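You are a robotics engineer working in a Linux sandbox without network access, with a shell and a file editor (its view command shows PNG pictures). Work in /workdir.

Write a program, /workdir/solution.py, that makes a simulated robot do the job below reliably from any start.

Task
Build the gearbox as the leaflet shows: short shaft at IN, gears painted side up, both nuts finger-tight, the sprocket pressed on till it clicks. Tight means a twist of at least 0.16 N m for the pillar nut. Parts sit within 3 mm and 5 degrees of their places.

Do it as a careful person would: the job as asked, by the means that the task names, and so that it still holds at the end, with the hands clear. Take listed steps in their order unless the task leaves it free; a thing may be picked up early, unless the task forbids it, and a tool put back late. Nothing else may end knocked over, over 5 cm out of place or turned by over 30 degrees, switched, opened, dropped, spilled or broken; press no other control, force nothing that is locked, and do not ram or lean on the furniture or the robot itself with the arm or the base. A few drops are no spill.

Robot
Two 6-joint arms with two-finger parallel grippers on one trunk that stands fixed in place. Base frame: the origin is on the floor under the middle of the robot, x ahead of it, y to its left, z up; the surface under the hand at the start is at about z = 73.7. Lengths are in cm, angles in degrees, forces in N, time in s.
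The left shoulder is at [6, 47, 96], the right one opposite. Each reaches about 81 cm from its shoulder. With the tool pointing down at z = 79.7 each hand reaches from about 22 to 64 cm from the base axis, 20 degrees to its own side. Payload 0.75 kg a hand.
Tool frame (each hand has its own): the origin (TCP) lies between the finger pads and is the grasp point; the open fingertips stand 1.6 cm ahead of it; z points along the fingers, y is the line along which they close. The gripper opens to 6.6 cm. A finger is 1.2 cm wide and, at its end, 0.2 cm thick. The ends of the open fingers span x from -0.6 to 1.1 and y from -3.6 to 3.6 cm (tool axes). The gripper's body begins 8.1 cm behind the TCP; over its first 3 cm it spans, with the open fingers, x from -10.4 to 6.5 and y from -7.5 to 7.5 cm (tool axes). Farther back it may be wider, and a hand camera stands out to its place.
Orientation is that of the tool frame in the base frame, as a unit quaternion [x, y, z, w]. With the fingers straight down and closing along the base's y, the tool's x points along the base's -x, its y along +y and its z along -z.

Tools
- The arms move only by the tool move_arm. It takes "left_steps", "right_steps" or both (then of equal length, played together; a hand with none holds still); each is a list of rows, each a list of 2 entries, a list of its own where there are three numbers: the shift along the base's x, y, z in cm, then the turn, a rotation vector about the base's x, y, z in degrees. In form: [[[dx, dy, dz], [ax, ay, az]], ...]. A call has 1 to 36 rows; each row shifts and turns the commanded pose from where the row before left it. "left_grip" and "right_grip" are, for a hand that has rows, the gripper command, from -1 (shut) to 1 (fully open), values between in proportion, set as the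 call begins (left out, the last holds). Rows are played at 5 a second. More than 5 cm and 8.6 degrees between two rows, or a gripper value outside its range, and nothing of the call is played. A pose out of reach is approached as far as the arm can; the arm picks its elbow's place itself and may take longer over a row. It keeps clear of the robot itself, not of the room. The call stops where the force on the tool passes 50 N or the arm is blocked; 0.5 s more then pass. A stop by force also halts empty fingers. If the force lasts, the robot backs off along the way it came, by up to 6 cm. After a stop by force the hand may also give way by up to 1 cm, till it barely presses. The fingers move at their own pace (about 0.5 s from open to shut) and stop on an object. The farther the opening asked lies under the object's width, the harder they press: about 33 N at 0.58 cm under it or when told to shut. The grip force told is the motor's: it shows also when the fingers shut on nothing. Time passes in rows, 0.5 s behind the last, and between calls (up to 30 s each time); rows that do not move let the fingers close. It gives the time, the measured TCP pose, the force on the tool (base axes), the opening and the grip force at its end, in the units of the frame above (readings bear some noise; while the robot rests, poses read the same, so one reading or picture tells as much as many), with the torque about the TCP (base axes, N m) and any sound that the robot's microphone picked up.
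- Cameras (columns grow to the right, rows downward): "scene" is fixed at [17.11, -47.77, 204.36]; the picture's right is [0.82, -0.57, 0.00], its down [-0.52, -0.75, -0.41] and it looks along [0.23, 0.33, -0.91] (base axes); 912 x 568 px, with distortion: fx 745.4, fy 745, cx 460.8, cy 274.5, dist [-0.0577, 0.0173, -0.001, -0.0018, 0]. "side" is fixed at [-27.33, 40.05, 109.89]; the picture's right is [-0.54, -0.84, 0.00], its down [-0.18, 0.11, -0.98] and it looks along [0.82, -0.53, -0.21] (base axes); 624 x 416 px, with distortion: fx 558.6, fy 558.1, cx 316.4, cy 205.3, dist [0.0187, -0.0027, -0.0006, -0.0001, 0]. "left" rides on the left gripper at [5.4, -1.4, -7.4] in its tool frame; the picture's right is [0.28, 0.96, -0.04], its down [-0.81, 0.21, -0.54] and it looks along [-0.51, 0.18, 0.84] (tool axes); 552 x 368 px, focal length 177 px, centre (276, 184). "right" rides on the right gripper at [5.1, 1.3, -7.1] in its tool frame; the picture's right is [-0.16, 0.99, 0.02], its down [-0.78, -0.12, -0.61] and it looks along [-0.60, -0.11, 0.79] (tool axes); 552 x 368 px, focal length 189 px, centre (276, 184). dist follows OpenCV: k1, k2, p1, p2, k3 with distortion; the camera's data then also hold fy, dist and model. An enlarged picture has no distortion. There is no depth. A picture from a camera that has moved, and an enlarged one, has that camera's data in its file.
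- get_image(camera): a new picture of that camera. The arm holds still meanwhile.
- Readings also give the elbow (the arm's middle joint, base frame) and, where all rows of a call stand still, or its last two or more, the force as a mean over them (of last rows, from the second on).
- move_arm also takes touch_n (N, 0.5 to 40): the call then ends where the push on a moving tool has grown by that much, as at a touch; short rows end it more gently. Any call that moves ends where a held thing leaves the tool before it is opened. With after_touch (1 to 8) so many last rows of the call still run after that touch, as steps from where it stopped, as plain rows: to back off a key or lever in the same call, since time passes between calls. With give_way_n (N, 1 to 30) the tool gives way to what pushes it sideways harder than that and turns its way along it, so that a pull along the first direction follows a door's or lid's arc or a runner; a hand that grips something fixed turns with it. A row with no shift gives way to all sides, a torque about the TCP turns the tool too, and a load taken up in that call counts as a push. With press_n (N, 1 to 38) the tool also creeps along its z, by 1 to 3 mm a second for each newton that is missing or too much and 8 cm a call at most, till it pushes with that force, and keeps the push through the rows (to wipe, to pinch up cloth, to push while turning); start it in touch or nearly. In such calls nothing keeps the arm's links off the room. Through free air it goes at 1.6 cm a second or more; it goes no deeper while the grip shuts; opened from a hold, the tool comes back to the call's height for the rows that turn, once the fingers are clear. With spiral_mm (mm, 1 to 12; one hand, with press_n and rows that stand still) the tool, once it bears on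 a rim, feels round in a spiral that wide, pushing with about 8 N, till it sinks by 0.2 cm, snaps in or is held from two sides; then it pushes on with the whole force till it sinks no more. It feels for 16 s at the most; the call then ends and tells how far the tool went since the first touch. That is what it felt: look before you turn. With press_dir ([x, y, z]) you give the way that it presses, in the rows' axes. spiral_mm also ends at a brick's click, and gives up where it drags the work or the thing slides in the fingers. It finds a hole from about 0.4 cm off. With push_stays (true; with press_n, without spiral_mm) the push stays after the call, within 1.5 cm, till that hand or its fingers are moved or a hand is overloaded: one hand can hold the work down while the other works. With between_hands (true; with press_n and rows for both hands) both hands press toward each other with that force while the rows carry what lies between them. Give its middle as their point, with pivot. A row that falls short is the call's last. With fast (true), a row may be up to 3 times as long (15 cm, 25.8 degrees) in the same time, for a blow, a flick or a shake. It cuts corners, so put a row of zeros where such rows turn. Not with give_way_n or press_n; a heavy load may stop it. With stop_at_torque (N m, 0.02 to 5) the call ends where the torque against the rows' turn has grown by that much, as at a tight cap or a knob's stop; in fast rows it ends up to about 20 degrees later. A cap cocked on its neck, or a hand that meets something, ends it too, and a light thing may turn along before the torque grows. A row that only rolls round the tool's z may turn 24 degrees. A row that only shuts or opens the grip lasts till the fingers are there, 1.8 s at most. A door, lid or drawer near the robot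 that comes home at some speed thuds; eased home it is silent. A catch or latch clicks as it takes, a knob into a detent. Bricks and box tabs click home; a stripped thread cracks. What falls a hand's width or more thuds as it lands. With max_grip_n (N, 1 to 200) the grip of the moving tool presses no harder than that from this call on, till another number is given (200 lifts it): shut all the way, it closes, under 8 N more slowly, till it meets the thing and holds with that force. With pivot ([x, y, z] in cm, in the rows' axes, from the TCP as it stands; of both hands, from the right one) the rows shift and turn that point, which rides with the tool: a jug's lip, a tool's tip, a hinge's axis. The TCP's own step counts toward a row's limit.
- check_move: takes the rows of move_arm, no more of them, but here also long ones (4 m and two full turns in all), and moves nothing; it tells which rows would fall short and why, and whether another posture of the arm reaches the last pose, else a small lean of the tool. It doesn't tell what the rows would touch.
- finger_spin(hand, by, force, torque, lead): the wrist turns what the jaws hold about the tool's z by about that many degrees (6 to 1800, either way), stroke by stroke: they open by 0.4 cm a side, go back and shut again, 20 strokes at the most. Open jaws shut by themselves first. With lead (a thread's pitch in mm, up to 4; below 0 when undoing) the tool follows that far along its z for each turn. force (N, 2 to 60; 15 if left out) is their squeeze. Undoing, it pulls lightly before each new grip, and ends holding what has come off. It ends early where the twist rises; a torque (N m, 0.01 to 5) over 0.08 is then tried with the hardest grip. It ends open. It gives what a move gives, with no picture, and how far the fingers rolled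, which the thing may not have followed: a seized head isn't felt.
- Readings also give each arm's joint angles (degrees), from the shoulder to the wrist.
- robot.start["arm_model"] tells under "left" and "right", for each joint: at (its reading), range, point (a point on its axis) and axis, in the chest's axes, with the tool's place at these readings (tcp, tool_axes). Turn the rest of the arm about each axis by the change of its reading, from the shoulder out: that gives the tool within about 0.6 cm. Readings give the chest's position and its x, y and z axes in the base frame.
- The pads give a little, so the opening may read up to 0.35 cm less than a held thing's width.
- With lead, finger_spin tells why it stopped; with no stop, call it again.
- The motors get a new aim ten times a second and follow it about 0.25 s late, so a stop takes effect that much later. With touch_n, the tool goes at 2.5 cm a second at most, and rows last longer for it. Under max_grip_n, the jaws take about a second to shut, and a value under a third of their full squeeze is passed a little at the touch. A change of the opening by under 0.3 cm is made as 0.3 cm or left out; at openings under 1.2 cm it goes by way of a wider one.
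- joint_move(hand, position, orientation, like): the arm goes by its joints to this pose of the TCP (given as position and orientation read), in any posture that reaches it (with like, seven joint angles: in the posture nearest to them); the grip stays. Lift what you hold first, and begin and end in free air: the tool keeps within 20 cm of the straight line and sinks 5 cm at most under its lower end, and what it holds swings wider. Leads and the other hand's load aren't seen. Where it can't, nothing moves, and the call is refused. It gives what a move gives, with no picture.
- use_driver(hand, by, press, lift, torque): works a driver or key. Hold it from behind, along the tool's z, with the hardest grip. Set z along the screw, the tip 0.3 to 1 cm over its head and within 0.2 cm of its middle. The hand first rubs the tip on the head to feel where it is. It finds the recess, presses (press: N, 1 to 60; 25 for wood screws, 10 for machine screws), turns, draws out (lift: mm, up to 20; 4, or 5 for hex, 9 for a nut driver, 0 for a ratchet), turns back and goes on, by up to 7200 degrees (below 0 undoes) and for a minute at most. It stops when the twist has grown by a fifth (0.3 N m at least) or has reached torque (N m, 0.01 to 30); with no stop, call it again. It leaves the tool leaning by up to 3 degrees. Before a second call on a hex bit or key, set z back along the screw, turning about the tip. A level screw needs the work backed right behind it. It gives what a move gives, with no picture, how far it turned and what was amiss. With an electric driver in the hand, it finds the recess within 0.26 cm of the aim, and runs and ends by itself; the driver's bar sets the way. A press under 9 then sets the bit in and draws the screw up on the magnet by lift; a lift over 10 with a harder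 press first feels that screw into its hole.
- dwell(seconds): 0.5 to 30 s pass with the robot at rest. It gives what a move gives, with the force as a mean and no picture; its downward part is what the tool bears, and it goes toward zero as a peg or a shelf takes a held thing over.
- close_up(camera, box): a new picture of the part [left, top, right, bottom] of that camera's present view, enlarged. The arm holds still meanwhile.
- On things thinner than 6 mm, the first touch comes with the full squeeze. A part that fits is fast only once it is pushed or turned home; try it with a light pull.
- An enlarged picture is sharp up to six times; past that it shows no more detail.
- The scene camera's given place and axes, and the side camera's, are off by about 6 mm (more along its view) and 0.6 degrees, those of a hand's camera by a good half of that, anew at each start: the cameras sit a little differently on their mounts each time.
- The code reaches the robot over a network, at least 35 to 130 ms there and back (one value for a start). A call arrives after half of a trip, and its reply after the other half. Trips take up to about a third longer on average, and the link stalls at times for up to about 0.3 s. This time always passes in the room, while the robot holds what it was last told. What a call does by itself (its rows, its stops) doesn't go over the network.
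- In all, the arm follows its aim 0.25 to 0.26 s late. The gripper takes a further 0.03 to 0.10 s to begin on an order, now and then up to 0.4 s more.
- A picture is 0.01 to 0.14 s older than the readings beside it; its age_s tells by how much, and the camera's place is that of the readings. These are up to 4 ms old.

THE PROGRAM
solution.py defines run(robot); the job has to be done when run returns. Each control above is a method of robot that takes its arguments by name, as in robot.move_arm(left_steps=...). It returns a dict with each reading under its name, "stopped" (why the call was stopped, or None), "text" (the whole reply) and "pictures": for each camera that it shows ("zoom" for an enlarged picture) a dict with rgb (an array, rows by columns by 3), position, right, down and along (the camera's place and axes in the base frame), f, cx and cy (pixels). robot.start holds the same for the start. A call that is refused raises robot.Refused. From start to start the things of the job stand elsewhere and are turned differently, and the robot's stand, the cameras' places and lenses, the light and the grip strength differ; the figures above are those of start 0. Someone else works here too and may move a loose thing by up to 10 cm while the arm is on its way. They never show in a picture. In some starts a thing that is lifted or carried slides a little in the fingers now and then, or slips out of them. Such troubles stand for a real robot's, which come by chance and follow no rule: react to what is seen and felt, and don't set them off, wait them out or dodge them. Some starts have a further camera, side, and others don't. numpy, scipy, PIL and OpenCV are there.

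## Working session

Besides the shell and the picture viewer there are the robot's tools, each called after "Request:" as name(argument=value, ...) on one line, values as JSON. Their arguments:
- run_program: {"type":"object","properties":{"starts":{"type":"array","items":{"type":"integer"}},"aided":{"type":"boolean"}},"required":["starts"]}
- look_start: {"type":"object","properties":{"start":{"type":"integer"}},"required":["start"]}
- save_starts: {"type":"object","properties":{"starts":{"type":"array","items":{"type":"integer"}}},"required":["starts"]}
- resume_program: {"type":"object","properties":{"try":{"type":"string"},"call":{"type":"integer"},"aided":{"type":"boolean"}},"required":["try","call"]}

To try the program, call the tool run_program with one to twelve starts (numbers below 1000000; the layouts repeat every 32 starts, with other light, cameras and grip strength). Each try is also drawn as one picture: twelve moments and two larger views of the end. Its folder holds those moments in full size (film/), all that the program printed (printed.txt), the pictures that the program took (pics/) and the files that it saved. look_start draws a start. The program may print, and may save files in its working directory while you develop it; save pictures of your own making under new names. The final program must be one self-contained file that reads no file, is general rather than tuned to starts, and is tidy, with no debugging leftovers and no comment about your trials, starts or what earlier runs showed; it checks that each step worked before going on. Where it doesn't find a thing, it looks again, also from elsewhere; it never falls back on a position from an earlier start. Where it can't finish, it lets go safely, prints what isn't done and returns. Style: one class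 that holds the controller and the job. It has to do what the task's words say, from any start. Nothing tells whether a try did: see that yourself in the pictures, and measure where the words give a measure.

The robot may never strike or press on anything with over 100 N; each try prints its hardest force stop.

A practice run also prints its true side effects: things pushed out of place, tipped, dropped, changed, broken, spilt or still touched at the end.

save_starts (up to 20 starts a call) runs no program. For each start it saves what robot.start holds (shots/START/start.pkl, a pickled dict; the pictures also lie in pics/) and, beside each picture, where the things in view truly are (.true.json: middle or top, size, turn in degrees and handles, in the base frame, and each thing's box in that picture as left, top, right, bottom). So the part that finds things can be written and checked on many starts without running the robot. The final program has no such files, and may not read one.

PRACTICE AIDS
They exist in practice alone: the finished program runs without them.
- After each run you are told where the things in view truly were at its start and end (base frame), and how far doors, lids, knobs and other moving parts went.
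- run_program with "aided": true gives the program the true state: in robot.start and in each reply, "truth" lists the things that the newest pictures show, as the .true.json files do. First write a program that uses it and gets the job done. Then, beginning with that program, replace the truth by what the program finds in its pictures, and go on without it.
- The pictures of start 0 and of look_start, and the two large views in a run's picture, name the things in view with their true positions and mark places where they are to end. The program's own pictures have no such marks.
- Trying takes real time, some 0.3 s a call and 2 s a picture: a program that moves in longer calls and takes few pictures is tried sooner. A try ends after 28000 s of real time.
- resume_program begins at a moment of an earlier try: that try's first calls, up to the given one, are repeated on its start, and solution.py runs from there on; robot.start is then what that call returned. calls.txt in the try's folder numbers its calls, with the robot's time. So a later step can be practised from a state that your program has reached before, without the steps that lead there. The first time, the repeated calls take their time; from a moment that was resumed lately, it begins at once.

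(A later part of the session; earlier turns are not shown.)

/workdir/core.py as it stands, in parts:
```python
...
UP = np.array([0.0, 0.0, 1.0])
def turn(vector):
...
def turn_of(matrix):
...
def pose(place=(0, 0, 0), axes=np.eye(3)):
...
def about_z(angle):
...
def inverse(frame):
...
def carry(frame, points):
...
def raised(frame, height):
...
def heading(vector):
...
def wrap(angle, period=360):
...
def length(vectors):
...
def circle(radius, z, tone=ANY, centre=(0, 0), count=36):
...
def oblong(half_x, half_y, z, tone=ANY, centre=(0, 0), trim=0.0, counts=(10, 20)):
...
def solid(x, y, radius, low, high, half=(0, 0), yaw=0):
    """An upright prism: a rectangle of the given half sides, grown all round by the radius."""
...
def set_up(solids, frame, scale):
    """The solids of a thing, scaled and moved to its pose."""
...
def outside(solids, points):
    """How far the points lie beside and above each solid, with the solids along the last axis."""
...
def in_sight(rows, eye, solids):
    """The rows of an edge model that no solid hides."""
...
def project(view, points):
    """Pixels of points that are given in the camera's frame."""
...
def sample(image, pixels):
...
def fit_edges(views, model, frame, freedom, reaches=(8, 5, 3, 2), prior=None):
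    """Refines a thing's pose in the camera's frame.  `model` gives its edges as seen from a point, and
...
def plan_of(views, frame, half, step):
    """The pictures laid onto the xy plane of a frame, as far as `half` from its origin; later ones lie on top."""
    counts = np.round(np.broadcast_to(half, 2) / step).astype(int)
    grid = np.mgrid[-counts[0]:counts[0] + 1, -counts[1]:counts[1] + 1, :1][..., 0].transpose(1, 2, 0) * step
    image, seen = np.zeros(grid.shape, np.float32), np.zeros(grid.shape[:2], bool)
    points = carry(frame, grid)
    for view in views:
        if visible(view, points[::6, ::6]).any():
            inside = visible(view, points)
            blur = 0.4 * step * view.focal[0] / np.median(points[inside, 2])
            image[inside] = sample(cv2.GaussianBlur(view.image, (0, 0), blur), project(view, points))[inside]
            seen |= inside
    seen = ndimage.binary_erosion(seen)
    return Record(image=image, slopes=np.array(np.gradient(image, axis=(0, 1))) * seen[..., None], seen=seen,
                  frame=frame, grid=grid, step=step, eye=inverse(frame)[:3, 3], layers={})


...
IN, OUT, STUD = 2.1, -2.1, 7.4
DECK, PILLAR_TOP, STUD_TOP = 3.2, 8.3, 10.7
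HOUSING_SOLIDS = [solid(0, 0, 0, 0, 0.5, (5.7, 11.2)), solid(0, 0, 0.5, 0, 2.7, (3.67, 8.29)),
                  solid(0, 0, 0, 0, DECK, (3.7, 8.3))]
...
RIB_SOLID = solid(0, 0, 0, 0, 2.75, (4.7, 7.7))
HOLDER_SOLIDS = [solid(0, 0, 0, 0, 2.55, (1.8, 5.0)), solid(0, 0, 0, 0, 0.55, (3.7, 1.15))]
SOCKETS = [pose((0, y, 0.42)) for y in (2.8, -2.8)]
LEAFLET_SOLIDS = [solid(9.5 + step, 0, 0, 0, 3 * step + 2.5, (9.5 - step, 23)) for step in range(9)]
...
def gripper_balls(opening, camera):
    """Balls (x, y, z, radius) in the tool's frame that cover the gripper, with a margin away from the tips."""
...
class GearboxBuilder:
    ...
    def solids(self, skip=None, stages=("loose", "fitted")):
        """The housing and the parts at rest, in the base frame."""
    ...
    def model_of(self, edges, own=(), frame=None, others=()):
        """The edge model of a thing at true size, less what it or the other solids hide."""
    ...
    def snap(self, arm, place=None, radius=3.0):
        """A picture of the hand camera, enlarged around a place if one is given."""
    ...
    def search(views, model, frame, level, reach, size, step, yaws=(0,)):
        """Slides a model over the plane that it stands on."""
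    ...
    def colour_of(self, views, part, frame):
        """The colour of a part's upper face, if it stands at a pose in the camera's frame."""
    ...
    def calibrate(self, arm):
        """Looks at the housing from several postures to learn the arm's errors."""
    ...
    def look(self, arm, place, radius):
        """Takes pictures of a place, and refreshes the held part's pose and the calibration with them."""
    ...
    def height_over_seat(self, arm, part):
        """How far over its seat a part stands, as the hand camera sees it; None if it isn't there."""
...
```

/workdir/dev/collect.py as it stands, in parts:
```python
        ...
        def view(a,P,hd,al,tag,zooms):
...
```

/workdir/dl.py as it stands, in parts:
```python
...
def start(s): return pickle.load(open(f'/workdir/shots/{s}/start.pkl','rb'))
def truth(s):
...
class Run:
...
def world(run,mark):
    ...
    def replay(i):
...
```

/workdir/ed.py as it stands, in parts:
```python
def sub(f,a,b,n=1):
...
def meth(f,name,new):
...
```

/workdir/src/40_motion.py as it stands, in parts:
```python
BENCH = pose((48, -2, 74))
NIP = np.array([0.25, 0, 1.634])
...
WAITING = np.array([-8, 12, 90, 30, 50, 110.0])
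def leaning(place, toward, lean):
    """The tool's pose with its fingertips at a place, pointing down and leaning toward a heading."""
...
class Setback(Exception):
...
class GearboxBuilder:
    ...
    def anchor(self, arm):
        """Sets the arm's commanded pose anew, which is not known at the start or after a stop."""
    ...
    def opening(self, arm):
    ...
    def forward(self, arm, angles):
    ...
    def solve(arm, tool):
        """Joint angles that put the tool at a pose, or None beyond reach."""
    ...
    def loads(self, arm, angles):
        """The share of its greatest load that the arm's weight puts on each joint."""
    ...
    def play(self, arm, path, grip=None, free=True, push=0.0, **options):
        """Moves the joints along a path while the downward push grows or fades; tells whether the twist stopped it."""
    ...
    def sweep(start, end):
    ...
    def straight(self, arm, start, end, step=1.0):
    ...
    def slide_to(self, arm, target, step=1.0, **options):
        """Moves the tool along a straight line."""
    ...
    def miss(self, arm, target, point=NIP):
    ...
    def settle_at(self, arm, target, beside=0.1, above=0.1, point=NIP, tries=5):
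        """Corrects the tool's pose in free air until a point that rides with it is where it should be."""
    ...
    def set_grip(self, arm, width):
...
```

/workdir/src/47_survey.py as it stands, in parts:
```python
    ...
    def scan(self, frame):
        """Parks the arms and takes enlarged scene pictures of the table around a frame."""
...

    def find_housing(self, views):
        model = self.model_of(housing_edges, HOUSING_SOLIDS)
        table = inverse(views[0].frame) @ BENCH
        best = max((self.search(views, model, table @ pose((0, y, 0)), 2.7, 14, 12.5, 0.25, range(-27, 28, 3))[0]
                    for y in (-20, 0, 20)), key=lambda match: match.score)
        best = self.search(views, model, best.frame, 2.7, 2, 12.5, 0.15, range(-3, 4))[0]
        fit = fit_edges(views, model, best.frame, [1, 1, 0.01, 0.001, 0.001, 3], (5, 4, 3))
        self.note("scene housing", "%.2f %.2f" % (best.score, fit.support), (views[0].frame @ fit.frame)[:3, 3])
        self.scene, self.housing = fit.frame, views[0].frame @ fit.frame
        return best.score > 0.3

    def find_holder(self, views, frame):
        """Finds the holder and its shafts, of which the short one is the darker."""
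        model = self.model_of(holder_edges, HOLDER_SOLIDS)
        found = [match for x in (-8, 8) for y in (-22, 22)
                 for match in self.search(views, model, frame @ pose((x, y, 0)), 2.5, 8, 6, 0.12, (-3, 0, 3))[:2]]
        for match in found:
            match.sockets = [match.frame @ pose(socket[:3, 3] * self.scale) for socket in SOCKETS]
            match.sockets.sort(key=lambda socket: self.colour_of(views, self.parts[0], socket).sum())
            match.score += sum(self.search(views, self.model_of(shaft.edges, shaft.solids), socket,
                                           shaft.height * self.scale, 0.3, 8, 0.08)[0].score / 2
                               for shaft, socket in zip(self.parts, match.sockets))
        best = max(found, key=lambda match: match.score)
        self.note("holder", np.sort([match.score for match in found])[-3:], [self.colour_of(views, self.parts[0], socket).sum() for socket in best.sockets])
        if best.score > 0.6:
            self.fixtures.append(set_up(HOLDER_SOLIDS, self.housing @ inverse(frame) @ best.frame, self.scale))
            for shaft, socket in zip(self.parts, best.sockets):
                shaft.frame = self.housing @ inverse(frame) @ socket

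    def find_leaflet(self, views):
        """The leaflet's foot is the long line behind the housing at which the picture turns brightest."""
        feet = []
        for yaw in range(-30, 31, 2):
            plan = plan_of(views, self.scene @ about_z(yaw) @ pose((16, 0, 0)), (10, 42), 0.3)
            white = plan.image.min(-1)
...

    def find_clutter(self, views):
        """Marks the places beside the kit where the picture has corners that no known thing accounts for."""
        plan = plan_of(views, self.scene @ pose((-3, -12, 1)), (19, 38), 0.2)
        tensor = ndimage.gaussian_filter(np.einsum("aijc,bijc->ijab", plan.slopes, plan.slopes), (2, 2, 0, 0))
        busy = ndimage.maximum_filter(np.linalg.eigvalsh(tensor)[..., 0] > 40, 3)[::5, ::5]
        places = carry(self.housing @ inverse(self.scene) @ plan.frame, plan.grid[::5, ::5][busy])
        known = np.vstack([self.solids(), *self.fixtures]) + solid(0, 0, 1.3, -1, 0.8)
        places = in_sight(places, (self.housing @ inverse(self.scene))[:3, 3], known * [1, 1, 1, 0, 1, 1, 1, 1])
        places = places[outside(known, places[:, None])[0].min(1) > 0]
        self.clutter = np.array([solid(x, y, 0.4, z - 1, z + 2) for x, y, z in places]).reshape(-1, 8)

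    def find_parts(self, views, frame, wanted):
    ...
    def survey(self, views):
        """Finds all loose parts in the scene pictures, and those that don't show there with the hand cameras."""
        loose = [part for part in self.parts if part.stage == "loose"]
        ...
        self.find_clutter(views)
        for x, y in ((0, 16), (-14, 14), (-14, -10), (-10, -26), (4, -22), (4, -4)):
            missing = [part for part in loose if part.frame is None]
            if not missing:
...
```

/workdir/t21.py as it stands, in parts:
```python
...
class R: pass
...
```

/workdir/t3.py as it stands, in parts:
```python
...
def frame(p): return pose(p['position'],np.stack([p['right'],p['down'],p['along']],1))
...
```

View /workdir/tmp/a.png

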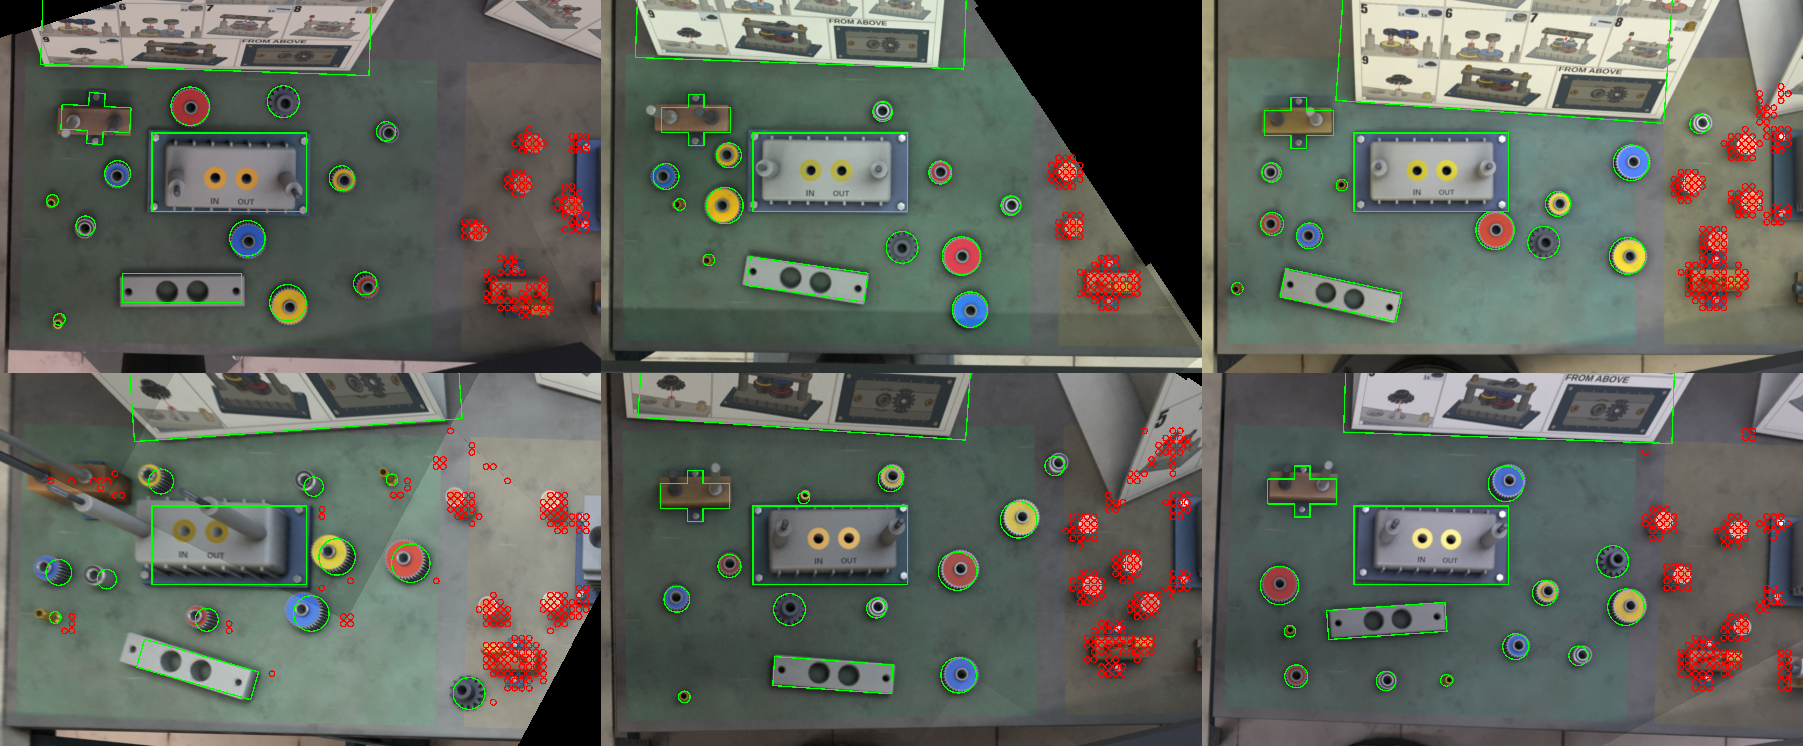

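```bash
cd /workdir
python3 - <<'E'
from ed import *
sub('25','''            image[inside] = sample(cv2.GaussianBlur(view.image, (0, 0), blur), project(view, points))[inside]
''','''            colours = sample(cv2.GaussianBlur(view.image, (0, 0), blur), project(view, points))
            exposure = (image[inside & seen].sum(0) + 1e4) / (colours[inside & seen].sum(0) + 1e4)
            image[inside] = colours[inside] * exposure
''')
meth('47','find_housing','''
    def find_housing(self, views):
        model = self.model_of(housing_edges, HOUSING_SOLIDS)
        table = inverse(views[0].frame) @ BENCH
        best = max((self.search(views, model, table @ pose((0, y, 0)), 2.7, 14, 12.5, 0.25, range(-27, 28, 3))[0]
                    for y in (-20, 0, 20)), key=lambda match: match.score)
        self.note("scene housing", "%.2f" % best.score, (views[0].frame @ best.frame)[:3, 3])
        self.housing = views[0].frame @ best.frame
        return best.score > 0.35

    def align_scene(self, views):
        """Ties the scene camera to the housing, once the housing's pose and scale are measured."""
        model = self.model_of(housing_edges, HOUSING_SOLIDS)
        guess = self.search(views, model, inverse(views[0].frame) @ self.housing, 2.7, 5, 12.5, 0.15, (-1, 0, 1))[0]
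        fit = fit_edges(views, model, guess.frame, [1, 1, 0.1, 0.05, 0.05, 2], (5, 4, 3))
        self.note("scene", guess.score, fit.support)
        self.scene = fit.frame
''')
meth('47','find_holder','''
    def find_holder(self, views, frame):
        """Finds the holder, and tells its shafts apart by their heights and by the short one being the darker."""
        model = self.model_of(holder_edges, HOLDER_SOLIDS)
        best = max((self.search(views, model, frame @ pose((0, y, 0)), 2.5, 14, 6, 0.12, range(-4, 5, 2))[0]
                    for y in (-24, 24)), key=lambda match: match.score)
        fit = fit_edges(views, model, best.frame, [1, 1, 0.2, 0.001, 0.001, 3], (4, 3, 2))
        sockets = [fit.frame @ pose(np.multiply(socket, self.scale)) for socket in SOCKETS]

        def likeness(order):
            shapes = [self.search(views, self.model_of(shaft.edges, shaft.solids), socket, shaft.height * self.scale,
                                  0.25, 5, 0.06)[0].score for shaft, socket in zip(self.parts, order)]
            dark, light = (self.colour_of(views, shaft, socket).sum() for shaft, socket in zip(self.parts, order))
            self.note("holder", best.score, fit.support, shapes, dark, light)
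            return sum(shapes) + 0.5 * (light - dark) / (light + dark + 1)

        if best.score > 0.45 and fit.support > 0.55:
            self.fixtures.append(set_up(HOLDER_SOLIDS, self.housing @ inverse(frame) @ fit.frame, self.scale))
            for shaft, socket in zip(self.parts, max(sockets, sockets[::-1], key=likeness)):
                shaft.frame = self.housing @ inverse(frame) @ socket
        else:
            self.note("no holder", best.score, fit.support)
''')
sub('30',"SOCKETS = [pose((0, y, 0.42)) for y in (2.8, -2.8)]","SOCKETS = [(0, 2.8, 0.42), (0, -2.8, 0.42)]")
meth('47','find_clutter','''
    def find_clutter(self, views):
        """Marks the places where the picture has corners that no known thing accounts for."""
        plan = plan_of(views, self.scene @ pose((-3, -12, 0)), (19, 38), 0.2)
        tensor = ndimage.gaussian_filter(np.einsum("aijc,bijc->ijab", plan.slopes, plan.slopes), (2, 2, 0, 0))
        busy = ndimage.maximum_filter(np.linalg.eigvalsh(tensor)[..., 0] > 30, 3)[::5, ::5]
        camera = self.housing @ inverse(self.scene)
        known = np.vstack([self.solids(), *self.fixtures]) + solid(0, 0, 1.3, -1, 0.8)
        places = in_sight(carry(camera @ plan.frame, plan.grid[::5, ::5][busy]), camera[:3, 3], known)
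        self.clutter = np.array([solid(x, y, 0.4, z, z + 3) for x, y, z in places]).reshape(-1, 8)
''')
sub('47',"((0, 16), (-14, 14)","((-1, 18), (-14, 14)")
E
cat > src/50_plan.py <<'E'
    # ------------------------------------------------------------------ planning

    def obstacles(self, skip=None):
        return np.vstack([self.solids(skip), set_up([RIB_SOLID], self.housing, self.scale), *self.fixtures])

    def clearance(self, balls, tool, obstacles):
        """The least gap between balls that ride with the tool and the obstacles or the table."""
        points = carry(tool, balls[:, :3])
        beside, above = outside(obstacles[outside(obstacles, tool[:3, 3])[0] < 22], points[:, None])
        gaps = np.hypot(np.maximum(beside, 0), np.maximum(above, 0)) + np.minimum(np.maximum(beside, above), 0)
        floor = np.where(balls[:, 3] > 0.1, points[:, 2] - self.housing[2, 3], 9)
        return (np.minimum(gaps.min(1, initial=9), floor) - balls[:, 3]).min()

    def awkwardness(self, arm, tool):
        """A cost that grows as a pose nears the joints' limits, the stretched elbow or the stretched wrist."""
        angles = self.solve(arm, tool)
        if angles is None:
            return np.inf
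        motors = angles - arm.errors[:6]
        least = np.maximum(arm.limits[:, 0], [-180, -180, 22, -150, 10, -180])
        room = np.r_[motors - least, arm.limits[:, 1] - motors]
        return np.inf if room.min() < 4 else np.sum((8 / room) ** 2) + 0.6 * (angles[5] < 0)

    def rate(self, arm, tools, balls, obstacles):
        """The cost of passing through some poses.  Clutter, whose height is a guess, only adds to it."""
        cost = max(self.awkwardness(arm, tool) for tool in (tools[0], tools[-1]))
        gap = min(self.clearance(balls, tool, obstacles) for tool in tools) if cost < np.inf else -1
        if gap < 0:
            return np.inf
        for extra, weight in ((0, 8), (4, 2)):
            cost += weight * np.clip(0.5 - self.clearance(balls, tools[0], self.clutter + solid(0, 0, 0, 0, extra)), 0, 2)
        return cost + 0.25 / (gap + 0.12)

    @staticmethod
    def hover(arm, tool, height):
        """The tool raised by a height, and drawn toward the shoulder as far as the reach demands."""
        tool = raised(tool, height)
        wrist = tool[:3, 3] - arm.wrist * tool[:3, 2] - arm.shoulder
        excess = max(0, length(wrist[:2]) - np.sqrt((arm.upper + arm.fore - 0.5) ** 2 - wrist[2] ** 2))
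        return pose(-excess * wrist * [1, 1, 0] / length(wrist[:2])) @ tool

    def aloft(self, arm, tool):
        """The tool raised until it clears the gearbox, and so does what it holds."""
        lowest = carry(tool @ arm.hold, self.outline(arm.held))[:, 2].min() if arm.held else carry(tool, NIP)[2]
        return self.hover(arm, tool, max(0, self.housing[2, 3] + 13.5 - lowest))

    def travel(self, arm, target, grip=None):
        """Swings the arm to joint angles, by way of raised poses where the direct way is not clear."""
        if arm.adrift:
            self.anchor(arm)
        balls = gripper_balls(max(self.opening(arm), grip or 0), arm.mount[:3, 3])
        if arm.held:
            balls = np.vstack([balls, np.insert(carry(arm.hold, self.outline(arm.held)), 3, 0.5, 1)])
        obstacles = np.vstack([self.obstacles(), self.clutter + solid(0, 0, 0, 0, 5)])
        ends, routes = [self.angles(arm), target], []
        for lift, tuck in ((0, 0), (4, 0), (8, 0), (8, 10), (14, 10), (14, 25), (25, 35)):
            stops = [ends[0]] + [end + [0, -lift - 0.5 * tuck, tuck, 0, 0, 0] for end in ends if lift] + [target]
            path = [angles for start, end in zip(stops, stops[1:]) for angles in self.sweep(start, end)]
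            gaps = [self.clearance(balls, self.forward(arm, angles), obstacles) for angles in ends[:1] + path]
            routes.append((min(gaps), path))
            if min(gaps) >= min(2.0, 0.8 * gaps[0], 0.8 * gaps[-1]):
                break
        gap, path = max(routes, key=lambda route: route[0])
        self.note("travel", arm.hand, len(routes), "%.1f" % gap, len(path))
        self.play(arm, path, grip)

    def reach_for(self, arm, tool, grip=None):
        """Brings a hand to a pose in free air, after the other one has made way."""
        if self.busy is not None and self.busy is not arm:
            self.travel(self.busy, WAITING)
        self.busy = arm
        self.travel(arm, self.straight(arm, tool, tool)[0], grip)

    def outline(self, part):
        """Points on the rims of a part's solids."""
        rims = [oblong(half_x, half_y, z, trim=-0.3, counts=(3, 12)) if half_x else circle(radius, z, count=12)
                for _, _, radius, low, high, half_x, half_y, _ in part.solids for z in (low, high)]
        return np.vstack(rims)[:, :3] * self.scale

    def size_of(self, part):
        return length(self.outline(part)[:, :2]).max()

    def seat_of(self, part):
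        return self.housing @ pose(part.seat * self.scale)

    def entry_height(self, part):
        """How far over its seat a part first meets what it goes on or into."""
        top = DECK if part.shape == "shaft" else {IN: 9.45, OUT: 11.05}.get(part.seat[1], STUD_TOP)
        return (top - part.seat[2]) * self.scale

    def best_grasp(self, arm, part, frame, lean, rise, slack):
        """The cheapest pose for holding a part that stands at a frame, with room to rise straight up."""
        width = part.width * self.scale
        balls = np.vstack([gripper_balls(opening, arm.mount[:3, 3]) for opening in (width, min(6.6, width + slack))])
        obstacles = self.obstacles(part)
        headings = heading(frame[:3, 1]) + np.arange(0, 360, 180 if part.shape == "plate" else 5)
        tools = [leaning(carry(frame, UP * part.nip * self.scale), toward, lean) for toward in headings]
        costs = [self.rate(arm, [raised(tool, height) for height in np.linspace(0, rise, 3)], balls, obstacles)
                 for tool in tools]
        return min(costs) + ((lean - 28) / 12) ** 2 / 2, tools[np.argmin(costs)]

    def choose(self, part, start, end, rise):
        """The hand and lean that best suit both a part's place and the place that it is to go to."""
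        options = [Record(cost=np.inf)]
        for lean in (30, 24, 35, 17, 40, 10, 46, 53, 60):
            for arm in self.arms if min(option.cost for option in options) > ((lean - 28) / 12) ** 2 + 0.8 else ():
                taking, grasp = self.best_grasp(arm, part, start, lean, 3.0, 1.2)
                if taking < np.inf:
                    placing = self.best_grasp(arm, part, end, lean, rise, 0.6)[0]
                    options.append(Record(cost=taking + 1.5 * placing, arm=arm, lean=lean, grasp=grasp))
        return min(options, key=lambda option: option.cost)

    def plan_for(self, part, start):
        return self.choose(part, start, self.seat_of(part), self.entry_height(part) + 1.3)

    def free_spots(self, part):
        """Places on the table in front of the housing with room for a part; the most central first."""
        obstacles = np.vstack([self.obstacles(part), self.clutter])
        spots = [self.housing @ pose((x, y, 0)) for x in np.arange(-19, -8, 2.5) for y in range(-21, 22, 3)]
        spots = [spot for spot in spots if outside(obstacles, carry(spot, self.outline(part))[:, None])[0].min() > 2.2]
        return sorted(spots, key=lambda spot: max(length(spot[:3, 3] - arm.shoulder) for arm in self.arms))

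    def plan_strokes(self, nut):
        """The hand, lean and range of headings that allow the longest strokes on a nut."""
        seat, obstacles, options = self.seat_of(nut), self.obstacles(nut), []
        for arm in self.arms:
            balls = gripper_balls(3.4, arm.mount[:3, 3])
            headings = heading(seat[:3, 3] - arm.shoulder) + np.arange(5, 360, 5)
            for lean in (0, -12, -19, -26, -32, -38, -44):
                tools = [leaning(carry(seat, UP * 0.6), toward, lean) for toward in headings]
                runs, count = ndimage.label([self.rate(arm, [tool, raised(tool, 2)], balls, obstacles) < 4 for tool in tools])
                for run in (headings[runs == k + 1] for k in range(count)):
                    span = min(300, (run[-1] - run[0] - 24) // 60 * 60)
                    options.append(Record(arm=arm, lean=lean, span=span, first=run.mean() + span / 2 + 12))
        best = max(options, key=lambda option: option.span + option.lean, default=Record(span=0))
        if best.span < 60:
            raise Setback("the nut is out of reach for turning")
        return best

E
cat > src/60_hand.py <<'E'
    # ------------------------------------------------------------------ handling

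    def grasp_for(self, part, plan):
        toward = heading(plan.grasp[:3, 0])
        if part.shape == "plate":
            toward += wrap(heading(part.frame[:3, 1]) - toward, 180)
        return leaning(carry(part.frame, UP * part.nip * self.scale), toward, plan.lean)

    def pinch(self, arm, part, grasp):
        """Comes down on a part from just above it and shuts the fingers."""
        self.settle_at(arm, raised(grasp, 2.3), 0.2, 0.5)
        self.slide_to(arm, grasp, 0.5, free=False)
        if self.miss(arm, grasp)[2] > 0.65:
            raise Setback(f"the fingers don't get down beside the {part.name}")
        self.settle_at(arm, grasp, 0.15, 0.1)
        self.note("at grasp", self.miss(arm, grasp), arm.bias)
        self.set_grip(arm, 0)
        self.note("gripped", self.opening(arm), "%.2f" % (part.width * self.scale))
        if abs(self.opening(arm) - part.width * self.scale + 0.15) > 0.35:
            raise Setback(f"the fingers missed the {part.name}")
        arm.held, part.stage = part, "held"
        arm.hold = inverse(self.tool(arm)) @ part.frame
        arm.hold[1, 3] -= carry(arm.hold, UP * part.nip * self.scale)[1]

    def take(self, part, plan):
        arm = plan.arm
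        self.reach_for(arm, self.aloft(arm, plan.grasp), grip=6.6)
        self.spot(arm, part, 2.0)
        plan.grasp = min(self.best_grasp(arm, part, part.frame, plan.lean, 3.0, 1.2), (99, plan.grasp),
                         key=lambda option: option[0])[1]
        self.slide_to(arm, raised(self.grasp_for(part, plan), 2.6), 1.5, grip=part.width * self.scale + 1.2)
        self.spot(arm, part, 0.6)
        self.pinch(arm, part, self.grasp_for(part, plan))
        self.slide_to(arm, raised(self.grasp_for(part, plan), 3), 0.5, free=False)
        self.look_at_held(arm)
        self.slide_to(arm, self.aloft(arm, self.tool(arm)), 1.5)

    def look_at_held(self, arm):
        self.look(arm, carry(self.tool(arm) @ arm.hold, UP * arm.held.height), self.size_of(arm.held) + 1.5)

    @staticmethod
    def tool_for(arm, frame, toward):
        """The tool's pose that stands the held part at a frame, turned about its axis to suit a heading."""
        spin = wrap(toward - heading((frame @ inverse(arm.hold))[:3, 0]))
        return frame @ about_z(180 * round(spin / 180) if arm.held.shape == "plate" else spin) @ inverse(arm.hold)

    def shortfall(self, arm, tool):
        """How much higher the held part is than it would be at a pose of the tool."""
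        return self.miss(arm, tool, arm.hold[:3, 3])[2]

    def thread_on(self, arm, lean):
        """Lines the held part up over its seat and starts it; gives the tool's pose with the part seated."""
        part = arm.held
        entry = self.entry_height(part)
        depth = min(1.0, entry - 0.4)
        toward = heading(self.best_grasp(arm, part, self.seat_of(part), lean, entry + 1.3, 0.6)[1][:3, 0])
        seated = self.tool_for(arm, self.seat_of(part), toward)
        self.reach_for(arm, self.aloft(arm, seated))
        self.slide_to(arm, raised(seated, entry + 1.2))
        self.look_at_held(arm)
        for nudge in ((0, 0), (0, 0), (0.22, 0), (-0.22, 0), (0, 0.22), (0, -0.22)):
            self.slide_to(arm, raised(self.tool_for(arm, self.seat_of(part), toward), entry + 0.45), 0.3)
            self.look_at_held(arm)
            seated = pose(turn([0, 0, toward]) @ (*nudge, 0)) @ self.tool_for(arm, self.seat_of(part), toward)
            self.settle_at(arm, raised(seated, entry + 0.3), 0.1, 0.25, arm.hold[:3, 3], 4)
            self.note("lined", self.miss(arm, raised(seated, entry), arm.hold[:3, 3]), turn_of(self.tool(arm) @ inverse(seated)))
            self.slide_to(arm, raised(seated, entry - depth), 0.25, free=False)
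            if self.shortfall(arm, raised(seated, entry)) > -0.4:
                self.note("stuck", self.miss(arm, raised(seated, entry), arm.hold[:3, 3]))
                self.bear(arm, seated, 3, 0.15)
            self.note("entered", self.miss(arm, raised(seated, entry), arm.hold[:3, 3]), self.truly(part, self.tool(arm) @ arm.hold))
            if self.shortfall(arm, raised(seated, entry)) < -0.33:
                return seated
            self.slide_to(arm, raised(seated, entry + 1.0), 0.5, free=False)
        raise Setback(f"the {part.name} won't start")

    def bear(self, arm, seated, push, wiggle=0.0):
        """Changes the downward push on the held part, sinking a little and circling if asked to."""
        tool = raised(seated, max(self.shortfall(arm, seated), 0))
        shares = np.linspace(0, 1, 10 if wiggle else 4)
        shifts = [turn([0, 0, 450 * share])[:, 0] * wiggle * (share < 1) - UP * 0.3 * share * (push > 0) for share in shares]
        self.play(arm, [self.straight(arm, pose(shift) @ tool, pose(shift) @ tool)[0] for shift in shifts], free=False, push=push)

    def press_home(self, arm, seated):
        """Lowers the held part to its seat, pushing only as hard as it takes."""
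        part = arm.held
        if part.shape in ("shaft", "gear", "plate"):
            self.slide_to(arm, seated, 0.5, free=False)
        for push in {"bearing": range(4, 27, 3), "sprocket": range(6, 31, 3), "nut": (2, 4)}.get(part.shape, (2, 4, 6)):
            home = self.shortfall(arm, seated) < (0.85 if part.shape == "nut" else 0.12)
            if (self.clicked if part.shape == "sprocket" else home) or length(self.state[arm.hand + "_contact_force"]) > 43:
                break
            self.bear(arm, seated, push, 0.15 if part.shape in ("shaft", "gear", "plate", "nut") else 0)
            self.note("push", push, self.miss(arm, seated, arm.hold[:3, 3]), self.state[arm.hand + "_contact_force"], self.opening(arm), self.truly(part, self.tool(arm) @ arm.hold))
        if arm.push:
            self.bear(arm, seated, 0)
        self.note("down", self.miss(arm, seated, arm.hold[:3, 3]))

    def let_go(self, arm, frame, stage):
        part = arm.held
        self.set_grip(arm, part.width * self.scale + 0.6)
        arm.held, part.frame, part.stage = None, frame, stage
        self.withdraw(arm)

    def withdraw(self, arm):
        """Draws the hand straight up until it is clear of the gearbox."""
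        tool = self.tool(arm)
        rise = self.aloft(arm, tool)[2, 3] - tool[2, 3]
        stops = [self.hover(arm, tool, height) for height in rise * np.linspace(0, 1, int(rise) + 3)[1:] ** 1.5]
        self.play(arm, [self.solve(arm, stop) for stop in stops], free=False)

    def set_down(self, arm, spot, lean):
        """Stands the held part on the table."""
        tool = self.tool_for(arm, spot, heading(self.best_grasp(arm, arm.held, spot, lean, 3.0, 0.6)[1][:3, 0]))
        self.reach_for(arm, self.aloft(arm, tool))
        self.slide_to(arm, raised(tool, 1.5), 1.5)
        self.slide_to(arm, raised(tool, -0.2), 0.3, free=False)
        self.let_go(arm, spot, "loose")

    def hand_over(self, part):
        """Moves a part to a place on the table from which a hand can take it to its seat."""
        for spot in self.free_spots(part)[:24:2]:
            plan = self.choose(part, part.frame, spot, 3.0)
            if plan.cost < np.inf and self.plan_for(part, spot).cost < AWKWARD:
                self.note("relay", plan.arm.hand, plan.lean, spot[:3, 3])
                self.take(part, plan)
                self.set_down(plan.arm, spot, plan.lean)
                return

    def tighten(self, nut):
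        """Runs a nut down stroke by stroke.  It is tight once its corners force the shut fingers apart, which takes
        a twist of more than the grip force times the width of a flat."""
        plan = self.plan_strokes(nut)
        arm, gap, flats = plan.arm, (inverse(self.seat_of(nut)) @ nut.frame)[2, 3], np.inf
        self.note("strokes", arm.hand, plan.lean, plan.span, gap)

        def stance(angle, height):
            return leaning(carry(self.seat_of(nut), UP * (0.65 + max(height, 0))), plan.first - angle, plan.lean)

        def swing(start, end, height, **options):
            angles = np.linspace(start, end, int(abs(end - start) / 7.5) + 2)[1:]
            return self.play(arm, [self.solve(arm, stance(angle, height - LEAD * max(angle - start, 0))) for angle in angles], **options)

        self.reach_for(arm, self.aloft(arm, stance(0, gap)), grip=3.4)
        self.look(arm, nut.frame[:3, 3], 6)
        self.slide_to(arm, stance(0, gap + 1.3))
        for _ in range(int(2900 / plan.span) + 1):
            self.slide_to(arm, stance(0, gap), 0.4)
            self.settle_at(arm, stance(0, gap), 0.2, 0.15, tries=3)
            self.set_grip(arm, 0)
            self.note("stroke", "%.2f" % gap, self.miss(arm, stance(0, gap)), self.opening(arm), self.truly(nut, self.seat_of(nut)))
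            if not 0.95 < self.opening(arm) < 1.6:
                raise Setback("the fingers missed the nut")
            angle, trials = 0.0, 0
            while angle < plan.span - 1 or trials and angle < plan.span + 17:
                flats, end = min(flats, self.opening(arm)), angle + 8 if trials else plan.span
                stopped = swing(angle, end, gap, free=False, **({} if trials else {"stop_at_torque": 0.13}))
                if stopped:
                    end = np.clip(wrap(plan.first - heading(self.tool(arm)[:3, 0]) - 150) + 150, angle, end)
                angle, gap, spread = end, gap - LEAD * (end - angle), self.opening(arm) - flats
                self.note("swung", "%.0f" % angle, stopped, self.miss(arm, stance(angle, gap)), self.opening(arm), self.state[arm.hand + "_wrist_torque"][2], self.state[arm.hand + "_grip_force"], self.truly(nut, self.seat_of(nut)))
                if spread > 0.075:
                    twist = self.state[arm.hand + "_grip_force"] * 0.0075 * self.scale
                    self.set_grip(arm, 3.4)
                    self.withdraw(arm)
                    return twist
                trials = 3 if stopped or spread > 0.02 and not trials else max(trials - 1, 0)
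            self.set_grip(arm, 3.4)
            plan.first -= angle - plan.span
            swing(plan.span, 0, gap + 0.3)
        raise Setback("the nut doesn't get tight")

E
cat > src/70_job.py <<'E'
    # ------------------------------------------------------------------ the job

    def inspect(self, part):
        """Looks at a part's seat from above; gives how far over it the part stands, or None."""
        seat = self.seat_of(part)
        arm = self.busy
        if arm is None or length((self.camera(arm) - seat)[:2, 3]) > 5:
            arm = min(self.arms, key=lambda arm: length(seat[:3, 3] - arm.shoulder))
            tools = [self.aloft(arm, leaning(seat[:3, 3], toward, 30)) for toward in range(-90, 91, 10)]
            self.reach_for(arm, min(tools, key=lambda tool: self.awkwardness(arm, tool)), grip=6.6)
        else:
            self.set_grip(arm, 6.6)
        height = self.height_over_seat(arm, part)
        if height is not None:
            part.frame, part.stage = raised(self.seat_of(part), max(height, 0)), "fitted"
        return height

    def bring(self, part):
        """Takes a loose part, or its twin if that is handier, and puts it on its seat."""
        twins = [twin for twin in self.parts if twin.name == part.name and twin.stage == "loose" and twin.frame is not None]
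        if not twins:
            raise Setback(f"the {part.name} is nowhere to be seen")
        plans = []
        for twin in twins:
            part.frame, twin.frame = twin.frame, part.frame
            plans.append(self.plan_for(part, part.frame))
            part.frame, twin.frame = twin.frame, part.frame
        plan, twin = min(zip(plans, twins), key=lambda option: option[0].cost)
        part.frame, twin.frame = twin.frame, part.frame
        if plan.cost > AWKWARD and part.shape != "shaft":
            self.hand_over(part)
            plan = self.plan_for(part, part.frame)
        if plan.cost == np.inf:
            raise Setback(f"the {part.name} is out of reach")
        self.note("=====", part.name, plan.arm.hand, plan.lean, "%.1f" % plan.cost)
        self.take(part, plan)
        self.clicked = False
        self.press_home(plan.arm, self.thread_on(plan.arm, plan.lean))
        self.let_go(plan.arm, self.seat_of(part), "fitted")

    def reseat(self, part):
        """Grips a part that stands too high on its seat and presses it down."""
        plan = self.choose(part, part.frame, part.frame, 3.0)
        if plan.cost == np.inf:
            raise Setback(f"the {part.name} is stuck out of reach")
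        arm = plan.arm
        self.reach_for(arm, self.aloft(arm, plan.grasp), grip=part.width * self.scale + 1.2)
        self.pinch(arm, part, plan.grasp)
        self.press_home(arm, raised(self.tool_for(arm, self.seat_of(part), heading(plan.grasp[:3, 0])), -0.1))
        self.let_go(arm, self.seat_of(part), "fitted")

    def secure(self, part):
        """Checks that a part is on its seat and makes it fast; tells whether it is done."""
        height = self.inspect(part)
        if height is None:
            part.frame, part.stage = None, "loose"
            raise Setback(f"the {part.name} is not on its seat")
        if part.shape == "nut":
            twist, height = self.tighten(part), self.inspect(part)
            return twist >= TIGHT and height is not None and height < 0.3
        if height < 0.25 and (self.clicked or part.shape != "sprocket"):
            return True
        self.reseat(part)
        return False

    def make_safe(self):
        """Puts down what the working hand holds and draws the hand clear."""
        arm = self.busy
        if arm is None:
            return
        if arm.held and self.opening(arm) < 0.5:
            arm.held.frame, arm.held.stage, arm.held = None, "loose", None
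        if not arm.held and self.state[arm.hand + "_grip_force"] > 3:
            self.set_grip(arm, self.opening(arm) + 0.8)
        self.withdraw(arm)
        if arm.held:
            self.set_down(arm, arm.held.frame, np.degrees(np.arccos(-arm.hold[2, 2])))

    def install(self, part):
        trouble = None
        for _ in range(7):
            try:
                if trouble:
                    self.make_safe()
                    if part.stage == "loose":
                        self.survey(self.scan(self.housing))
                    trouble = None
                if part.stage == "loose" and (part.frame is not None or self.inspect(part) is None):
                    self.bring(part)
                if self.secure(part):
                    return
            except (Setback, self.robot.Refused) as setback:
                trouble = setback
                self.note("SETBACK", setback)
        raise Setback(trouble or f"the {part.name} won't go home")

    def prepare(self):
        """Finds the housing, calibrates both arms on it, and finds the parts."""
        views = self.scan(BENCH)
        if not self.find_housing(views):
            arm = self.arms[0]
            self.reach_for(arm, leaning(carry(BENCH, (-10, 8, 28)), -70, 30), grip=6.6)
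            if not self.find_housing([self.snap(arm)]):
                raise Setback("the housing is nowhere to be seen")
        for arm in self.arms[::-1]:
            self.calibrate(arm)
        self.align_scene(views)
        self.find_leaflet(views)
        self.survey(views)

    def build(self):
        todo = list(self.parts)
        try:
            self.prepare()
            while todo:
                self.install(todo[0])
                todo.pop(0)
        except (Setback, self.robot.Refused) as setback:
            print(f"Stopped, as {setback}. Not done: {', '.join(part.name for part in todo)}.")
        try:
            self.make_safe()
            if self.busy:
                self.travel(self.busy, WAITING)
        except (Setback, self.robot.Refused) as setback:
            print(f"The hand could not be drawn clear, as {setback}.")
E
cat > dev/dev.py <<'E'

import pickle, time, traceback
np.set_printoptions(precision=2, suppress=True, linewidth=200)
KEEP=('housing','scale','doubt','fixtures','scene','clutter','clicked')
NM={'bearing':'ball bearing','plate':'bearing plate','nut':'pillar nut','sprocket':'chain sprocket'}
class Dev(GearboxBuilder):
    def __init__(s, robot):
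        s.log=[]; s.marks={}; s.n=0; s.npic=0; s.tag=''; s.out=open('out.txt','w'); s.things=robot.start.get('truth',[]); s.t0=time.time()
        if 'SNAP' in globals():
            s.n=SNAPN
            for c in('left','right','scene'):
                s.n+=1; robot.start['pictures'][c]=robot.get_image(camera=c)['pictures'][c]; s.log.append(dict(pic=s.npic,name='get_image',wall=0,args={})); s.npic+=1
        super().__init__(robot)
    def say(s,*a): print(s.n,'p%d'%s.npic,*['%.2f'%v if isinstance(v,(float,np.floating)) else v for v in a if v is not None],file=s.out); s.out.flush()
    note=say
    def call(s,name,**k):
        c=time.process_time(); t=time.time(); s.n+=1; r=super().call(name,**k)
        if r.get('truth'): s.things=r['truth']
        e=dict(n=s.n,cpu=c,wall=time.time()-t,name=name,args=k,tag=s.tag,truth=r.get('truth'),state={a:b for a,b in s.state.items() if a not in('pictures','truth','arm_model')})
        if r.get('pictures'): e['pic']=s.npic; s.npic+=1; e['snap']=s.snapshot() if name=='get_image' else None
        extra=[l for l in r['text'].split('\n') if not l.startswith(('left','right','chest','time_s','taken','stop')) and 'times; it has' not in l]
        if extra or r['stopped']: s.say('REPLY',r['stopped'],extra)
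        s.log.append(e); return r
    def snapshot(s):
        return pickle.dumps(dict(arms=[{k:v for k,v in vars(a).items() if k not in('held','lens')}|{'held':[i for i,p in enumerate(s.parts) if p is a.held]} for a in s.arms],parts=[(p.frame,p.stage) for p in s.parts],rest={k:getattr(s,k) for k in KEEP},busy=[i for i,a in enumerate(s.arms) if a is s.busy]))
    def mark(s,name): s.marks[name]=(s.n,s.snapshot()); s.say('MARK',name,'t=%d'%s.state['time_s'])
    def restore(s):
        import base64; d=pickle.loads(base64.b64decode(SNAP)); vars(s).update(d['rest']); s.busy=s.arms[d['busy'][0]] if d['busy'] else None
        for a,b in zip(s.arms,d['arms']): vars(a).update(b); a.held=s.parts[a.held[0]] if a.held else None
        for p,b in zip(s.parts,d['parts']): p.frame,p.stage=b[:2]
    def thing(s,name,near=None):
        c=[t for t in s.things if t['name']==name]
        if not c: return None
        return c[0] if near is None else min(c,key=lambda t:length(np.array(t['centre'][:len(near)])-near))
    def truly(s,part,F):
        P=carry(F,UP*part.height*s.scale/2); t=s.thing(NM.get(part.name,part.name),P)
        return t and 'TRUE %s y%d t%d'%(np.round(t['centre']-P,1),t['yaw'],t['tilt'])
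    def install(s,part):
        s.mark('p%d'%[p is part for p in s.parts].index(True)); super().install(part)
    def make_safe(s):
        s.mark('safe%d'%s.n); super().make_safe()
    def tighten(s,nut):
        s.mark('t%d'%[p is nut for p in s.parts].index(True)); r=super().tighten(nut); s.say('TWIST',r); return r
    def save(s):
        st={a:b for a,b in s.robot.start.items() if a!='pictures'}; s.mark('end')
        pickle.dump(s.marks,open('marks.pkl','wb')); pickle.dump((st,s.log),open('log.pkl','wb')); s.say('wall',time.time()-s.t0,'cpu',time.process_time(),{n:round(sum(e['wall'] for e in s.log if e['name']==n)) for n in {e['name'] for e in s.log}})
E
cat > dev/full.py <<'E'
def run(robot):
    x=Dev(robot)
    try:
        if 'SNAP' in globals():
            x.restore(); x.prepare=lambda:None; first=FIRST; inst=x.install
            x.install=lambda p: inst(p) if [q is p for q in x.parts].index(True)>=first else None
        x.build(); x.call('get_image',camera='scene')
    except Exception: traceback.print_exc()
    x.save()
E
sed -i "s|extra='SNAPN=%d\\\\nSNAP=%r\\\\n'%(n,base64.b64encode(b))|extra='SNAPN=%d\\\\nSNAP=%r\\\\nFIRST=%s\\\\n'%(n,base64.b64encode(b),sys.argv[4] if len(sys.argv)>4 else sys.argv[3][1:] if sys.argv[3][1:].isdigit() else 0)|" build.py && cat build.py | tail -4 | cut -c1-260
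cat > t14.py <<'E'
# offline planner test
from t21 import *
HC={0:(53.17,-2.23),1:(48.39,-19.34),5:(43.59,-.76),8:(50.55,-8.44),10:(48.06,.83),14:(52.01,2.95),18:(51.35,0),2:(45.4,12.6),3:(52.7,-3.6),4:(47.2,-1.4),6:(47.7,2),7:(46.1,2.9),9:(47.9,-1.7),11:(45,8.5),12:(42.6,13.4),13:(45.8,-13),15:(47.9,-10.6),16:(52,-6),17:(52.6,13),19:(50.3,-4.8)}
for s in map(int,sys.argv[1:]):
    R.start=start(s); g=GearboxBuilder(R); T=truth(s); t=time.time()
    pl=[t for t in T if t['name']=='bearing plate'][0]; z=pl['foot_top_z'][0]; sh=[t for t in T if t['name'] in('short shaft','long shaft')]; g.scale=pl['size'][0]/17.2
    g.housing=pose([*HC[s],z])@about_z(sh[0]['yaw']+90)
    for p in g.parts:
        c=[t for t in T if t['name']==NM.get(p.name,p.name)][0]; T.remove(c); p.frame=pose([*c['centre'][:2],c['foot_top_z'][0]])@about_z(c['yaw']+90)
    g.fixtures=[set_up(HOLDER_SOLIDS,pose([*np.mean([t['centre'][:2] for t in sh],0),z],g.housing[:3,:3]),g.scale)]; o=[]
    for p in g.parts:
        pl=g.plan_for(p,p.frame); o.append('--' if pl.cost==np.inf else '%s%d:%.1f'%(pl.arm.hand[0],pl.lean,pl.cost)); p.frame=g.seat_of(p); p.stage='fitted'
        if p.shape=='nut': k=g.plan_strokes(p); o.append('(%s%d/%d)'%(k.arm.hand[0],k.lean,k.span))
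    print(s,*o,'%.0fs'%(time.time()-t))
E
python3 build.py full && (python3 t14.py 0 1 2 3 4 5 6 7 8 9 > tmp/o1 & python3 t14.py 10 11 12 13 14 15 16 17 18 19 > tmp/o2; wait; cat tmp/o1 tmp/o2)
```

```text
    d=glob.glob('/workdir/runs/'+sys.argv[2]+('' if 'start' in sys.argv[2] else '*'))[0]; n,b=pickle.load(open(d+'/marks.pkl','rb'))[sys.argv[3]]
    extra='SNAPN=%d\nSNAP=%r\nFIRST=%s\n'%(n,base64.b64encode(b),sys.argv[4] if len(sys.argv)>4 else sys.argv[3][1:] if sys.argv[3][1:].isdigit() else 0); print('resume',d,'call',n)
open('/workdir/solution.py','w').write(''.join(open(f).read() for f in fs)+extra)
open('/workdir/core.py','w').write(''.join(open(f).read() for f in sorted(glob.glob('/workdir/src/*.py'))))
0 l30:1.8 l35:2.1 l30:5.5 r30:1.7 l30:1.7 r30:2.0 r30:2.5 r30:1.3 l30:2.0 r30:1.4 r35:3.0 r35:2.7 (l-19/60) r30:1.8 (r-32/120) r30:1.4 11s
1 r30:1.0 r40:3.5 r30:1.1 r30:2.8 r30:0.9 r30:1.1 r30:2.1 r30:1.5 r30:1.4 r30:1.1 r24:1.5 r35:2.7 (r0/300) r30:1.5 (r0/300) r30:1.0 12s
2 l30:0.9 l30:0.7 l30:1.2 l30:1.8 l30:1.0 l30:1.7 l30:1.1 l24:1.8 r46:16.7 l35:2.7 l30:1.0 -- (l0/300) l30:1.6 (l0/300) r35:2.8 12s
3 l30:2.4 l35:2.5 r30:2.2 -- r30:1.4 r30:1.4 l30:1.9 r30:2.0 r30:1.9 l35:3.2 r30:2.2 r35:2.3 (l-19/60) r30:1.7 (r-12/120) l35:2.8 10s
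4 l24:1.5 l30:1.0 r30:1.3 r30:1.4 l30:1.1 r30:1.2 r30:1.4 l30:1.6 l30:1.2 l30:1.4 r30:1.3 r30:1.9 (l-12/120) l35:2.7 (r0/300) r35:3.5 9s
5 l24:1.1 l30:0.8 r30:1.3 r30:1.1 l30:1.1 l24:2.3 l30:1.2 r30:1.0 r30:1.2 r30:1.6 l30:1.2 l30:1.3 (l0/300) l30:1.7 (r0/300) r30:1.1 7s
6 l24:1.1 l30:0.8 l30:1.2 r30:1.5 r30:1.6 l30:1.4 l30:1.4 r30:1.2 l30:1.2 r30:1.3 l30:1.7 r35:2.3 (l0/300) l30:1.9 (r-19/120) r30:1.4 9s
7 l24:1.1 l30:0.7 l30:1.1 l30:1.2 l30:1.1 r30:1.2 l30:1.1 r30:1.8 r35:2.6 r30:1.2 l24:1.3 l30:1.5 (l0/300) r30:1.3 (r0/120) r30:1.2 9s
8 l35:3.3 l40:4.5 l40:6.5 r30:1.9 r30:1.0 r30:1.2 r35:3.6 r30:1.0 r30:1.2 l40:6.5 r30:2.7 l30:2.1 (r-26/60) -- (r0/300) r30:1.1 9s
9 l30:1.3 l30:1.1 l30:1.6 r30:1.2 r30:1.1 r30:1.3 l30:1.5 l30:1.5 r30:1.4 l30:2.2 r35:2.6 r30:2.1 (l-12/120) r30:2.3 (r0/300) r30:1.1 7s
10 l30:1.0 l30:0.9 l30:1.4 r30:1.3 r30:1.3 l30:2.4 l30:1.2 r30:1.7 r30:2.1 l30:1.3 l30:1.1 l30:1.3 (l0/300) r30:1.5 (r0/300) r30:1.1 9s
11 l30:0.9 l30:0.7 l30:1.3 l30:1.6 l30:0.9 l24:1.4 r40:4.2 l30:1.1 l30:1.1 r30:1.7 l24:1.7 l35:3.2 (l0/300) r30:1.8 (l-26/120) r30:1.6 12s
12 l30:0.8 l30:0.6 l30:1.3 l24:1.5 l40:3.8 l24:1.3 l30:1.7 l30:1.0 l24:1.4 r30:2.8 l30:1.2 l40:5.1 (l0/300) l30:2.0 (l0/300) l30:1.0 13s
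13 l35:3.7 r35:1.8 r30:1.2 r30:1.1 r30:1.5 r46:13.7 r30:1.3 r30:0.9 r30:1.1 r40:4.7 r17:2.2 l30:1.8 (r0/300) r30:1.8 (r0/300) r30:2.6 13s
14 l24:1.5 l30:1.1 l30:2.3 r30:1.7 r35:2.5 r30:2.4 l30:1.4 r30:1.4 r35:2.8 l30:1.7 l30:2.2 l30:1.4 (l-19/120) -- (r-12/60) l30:1.4 9s
15 r35:2.1 l46:5.0 r30:1.3 r30:1.1 -- r30:1.1 r30:1.1 r10:7.4 r30:1.5 r30:1.2 r30:1.0 r30:1.7 (r-19/120) r30:2.4 (r0/300) r30:1.0 11s
16 l30:3.1 l40:3.5 r30:1.5 -- -- r35:2.8 l35:2.4 r30:1.2 r30:1.5 r30:1.5 r30:1.2 r30:1.7 (l-26/60) r30:1.7 (r0/300) r30:1.1 9s
17 l30:0.9 l30:0.7 -- l30:1.3 -- -- l24:2.3 l30:1.3 l30:1.3 r46:16.5 l24:1.4 l30:1.3 (l0/300) l30:1.7 (l-19/60) l30:1.1 6s
18 l24:1.8 l30:1.3 l35:3.0 l30:2.2 r30:1.6 r30:1.4 r30:1.7 r30:1.6 r30:1.8 r30:1.7 r30:2.6 l30:1.5 (l-12/60) l35:2.5 (r-12/120) r30:1.2 8s
19 l30:2.1 l35:2.1 r30:1.6 r30:1.2 l30:1.6 r30:1.2 r30:2.1 r30:2.0 l30:1.8 r30:2.0 r30:1.2 l30:1.5 (l-19/60) r30:1.4 (r0/300) r30:1.1 12s
```

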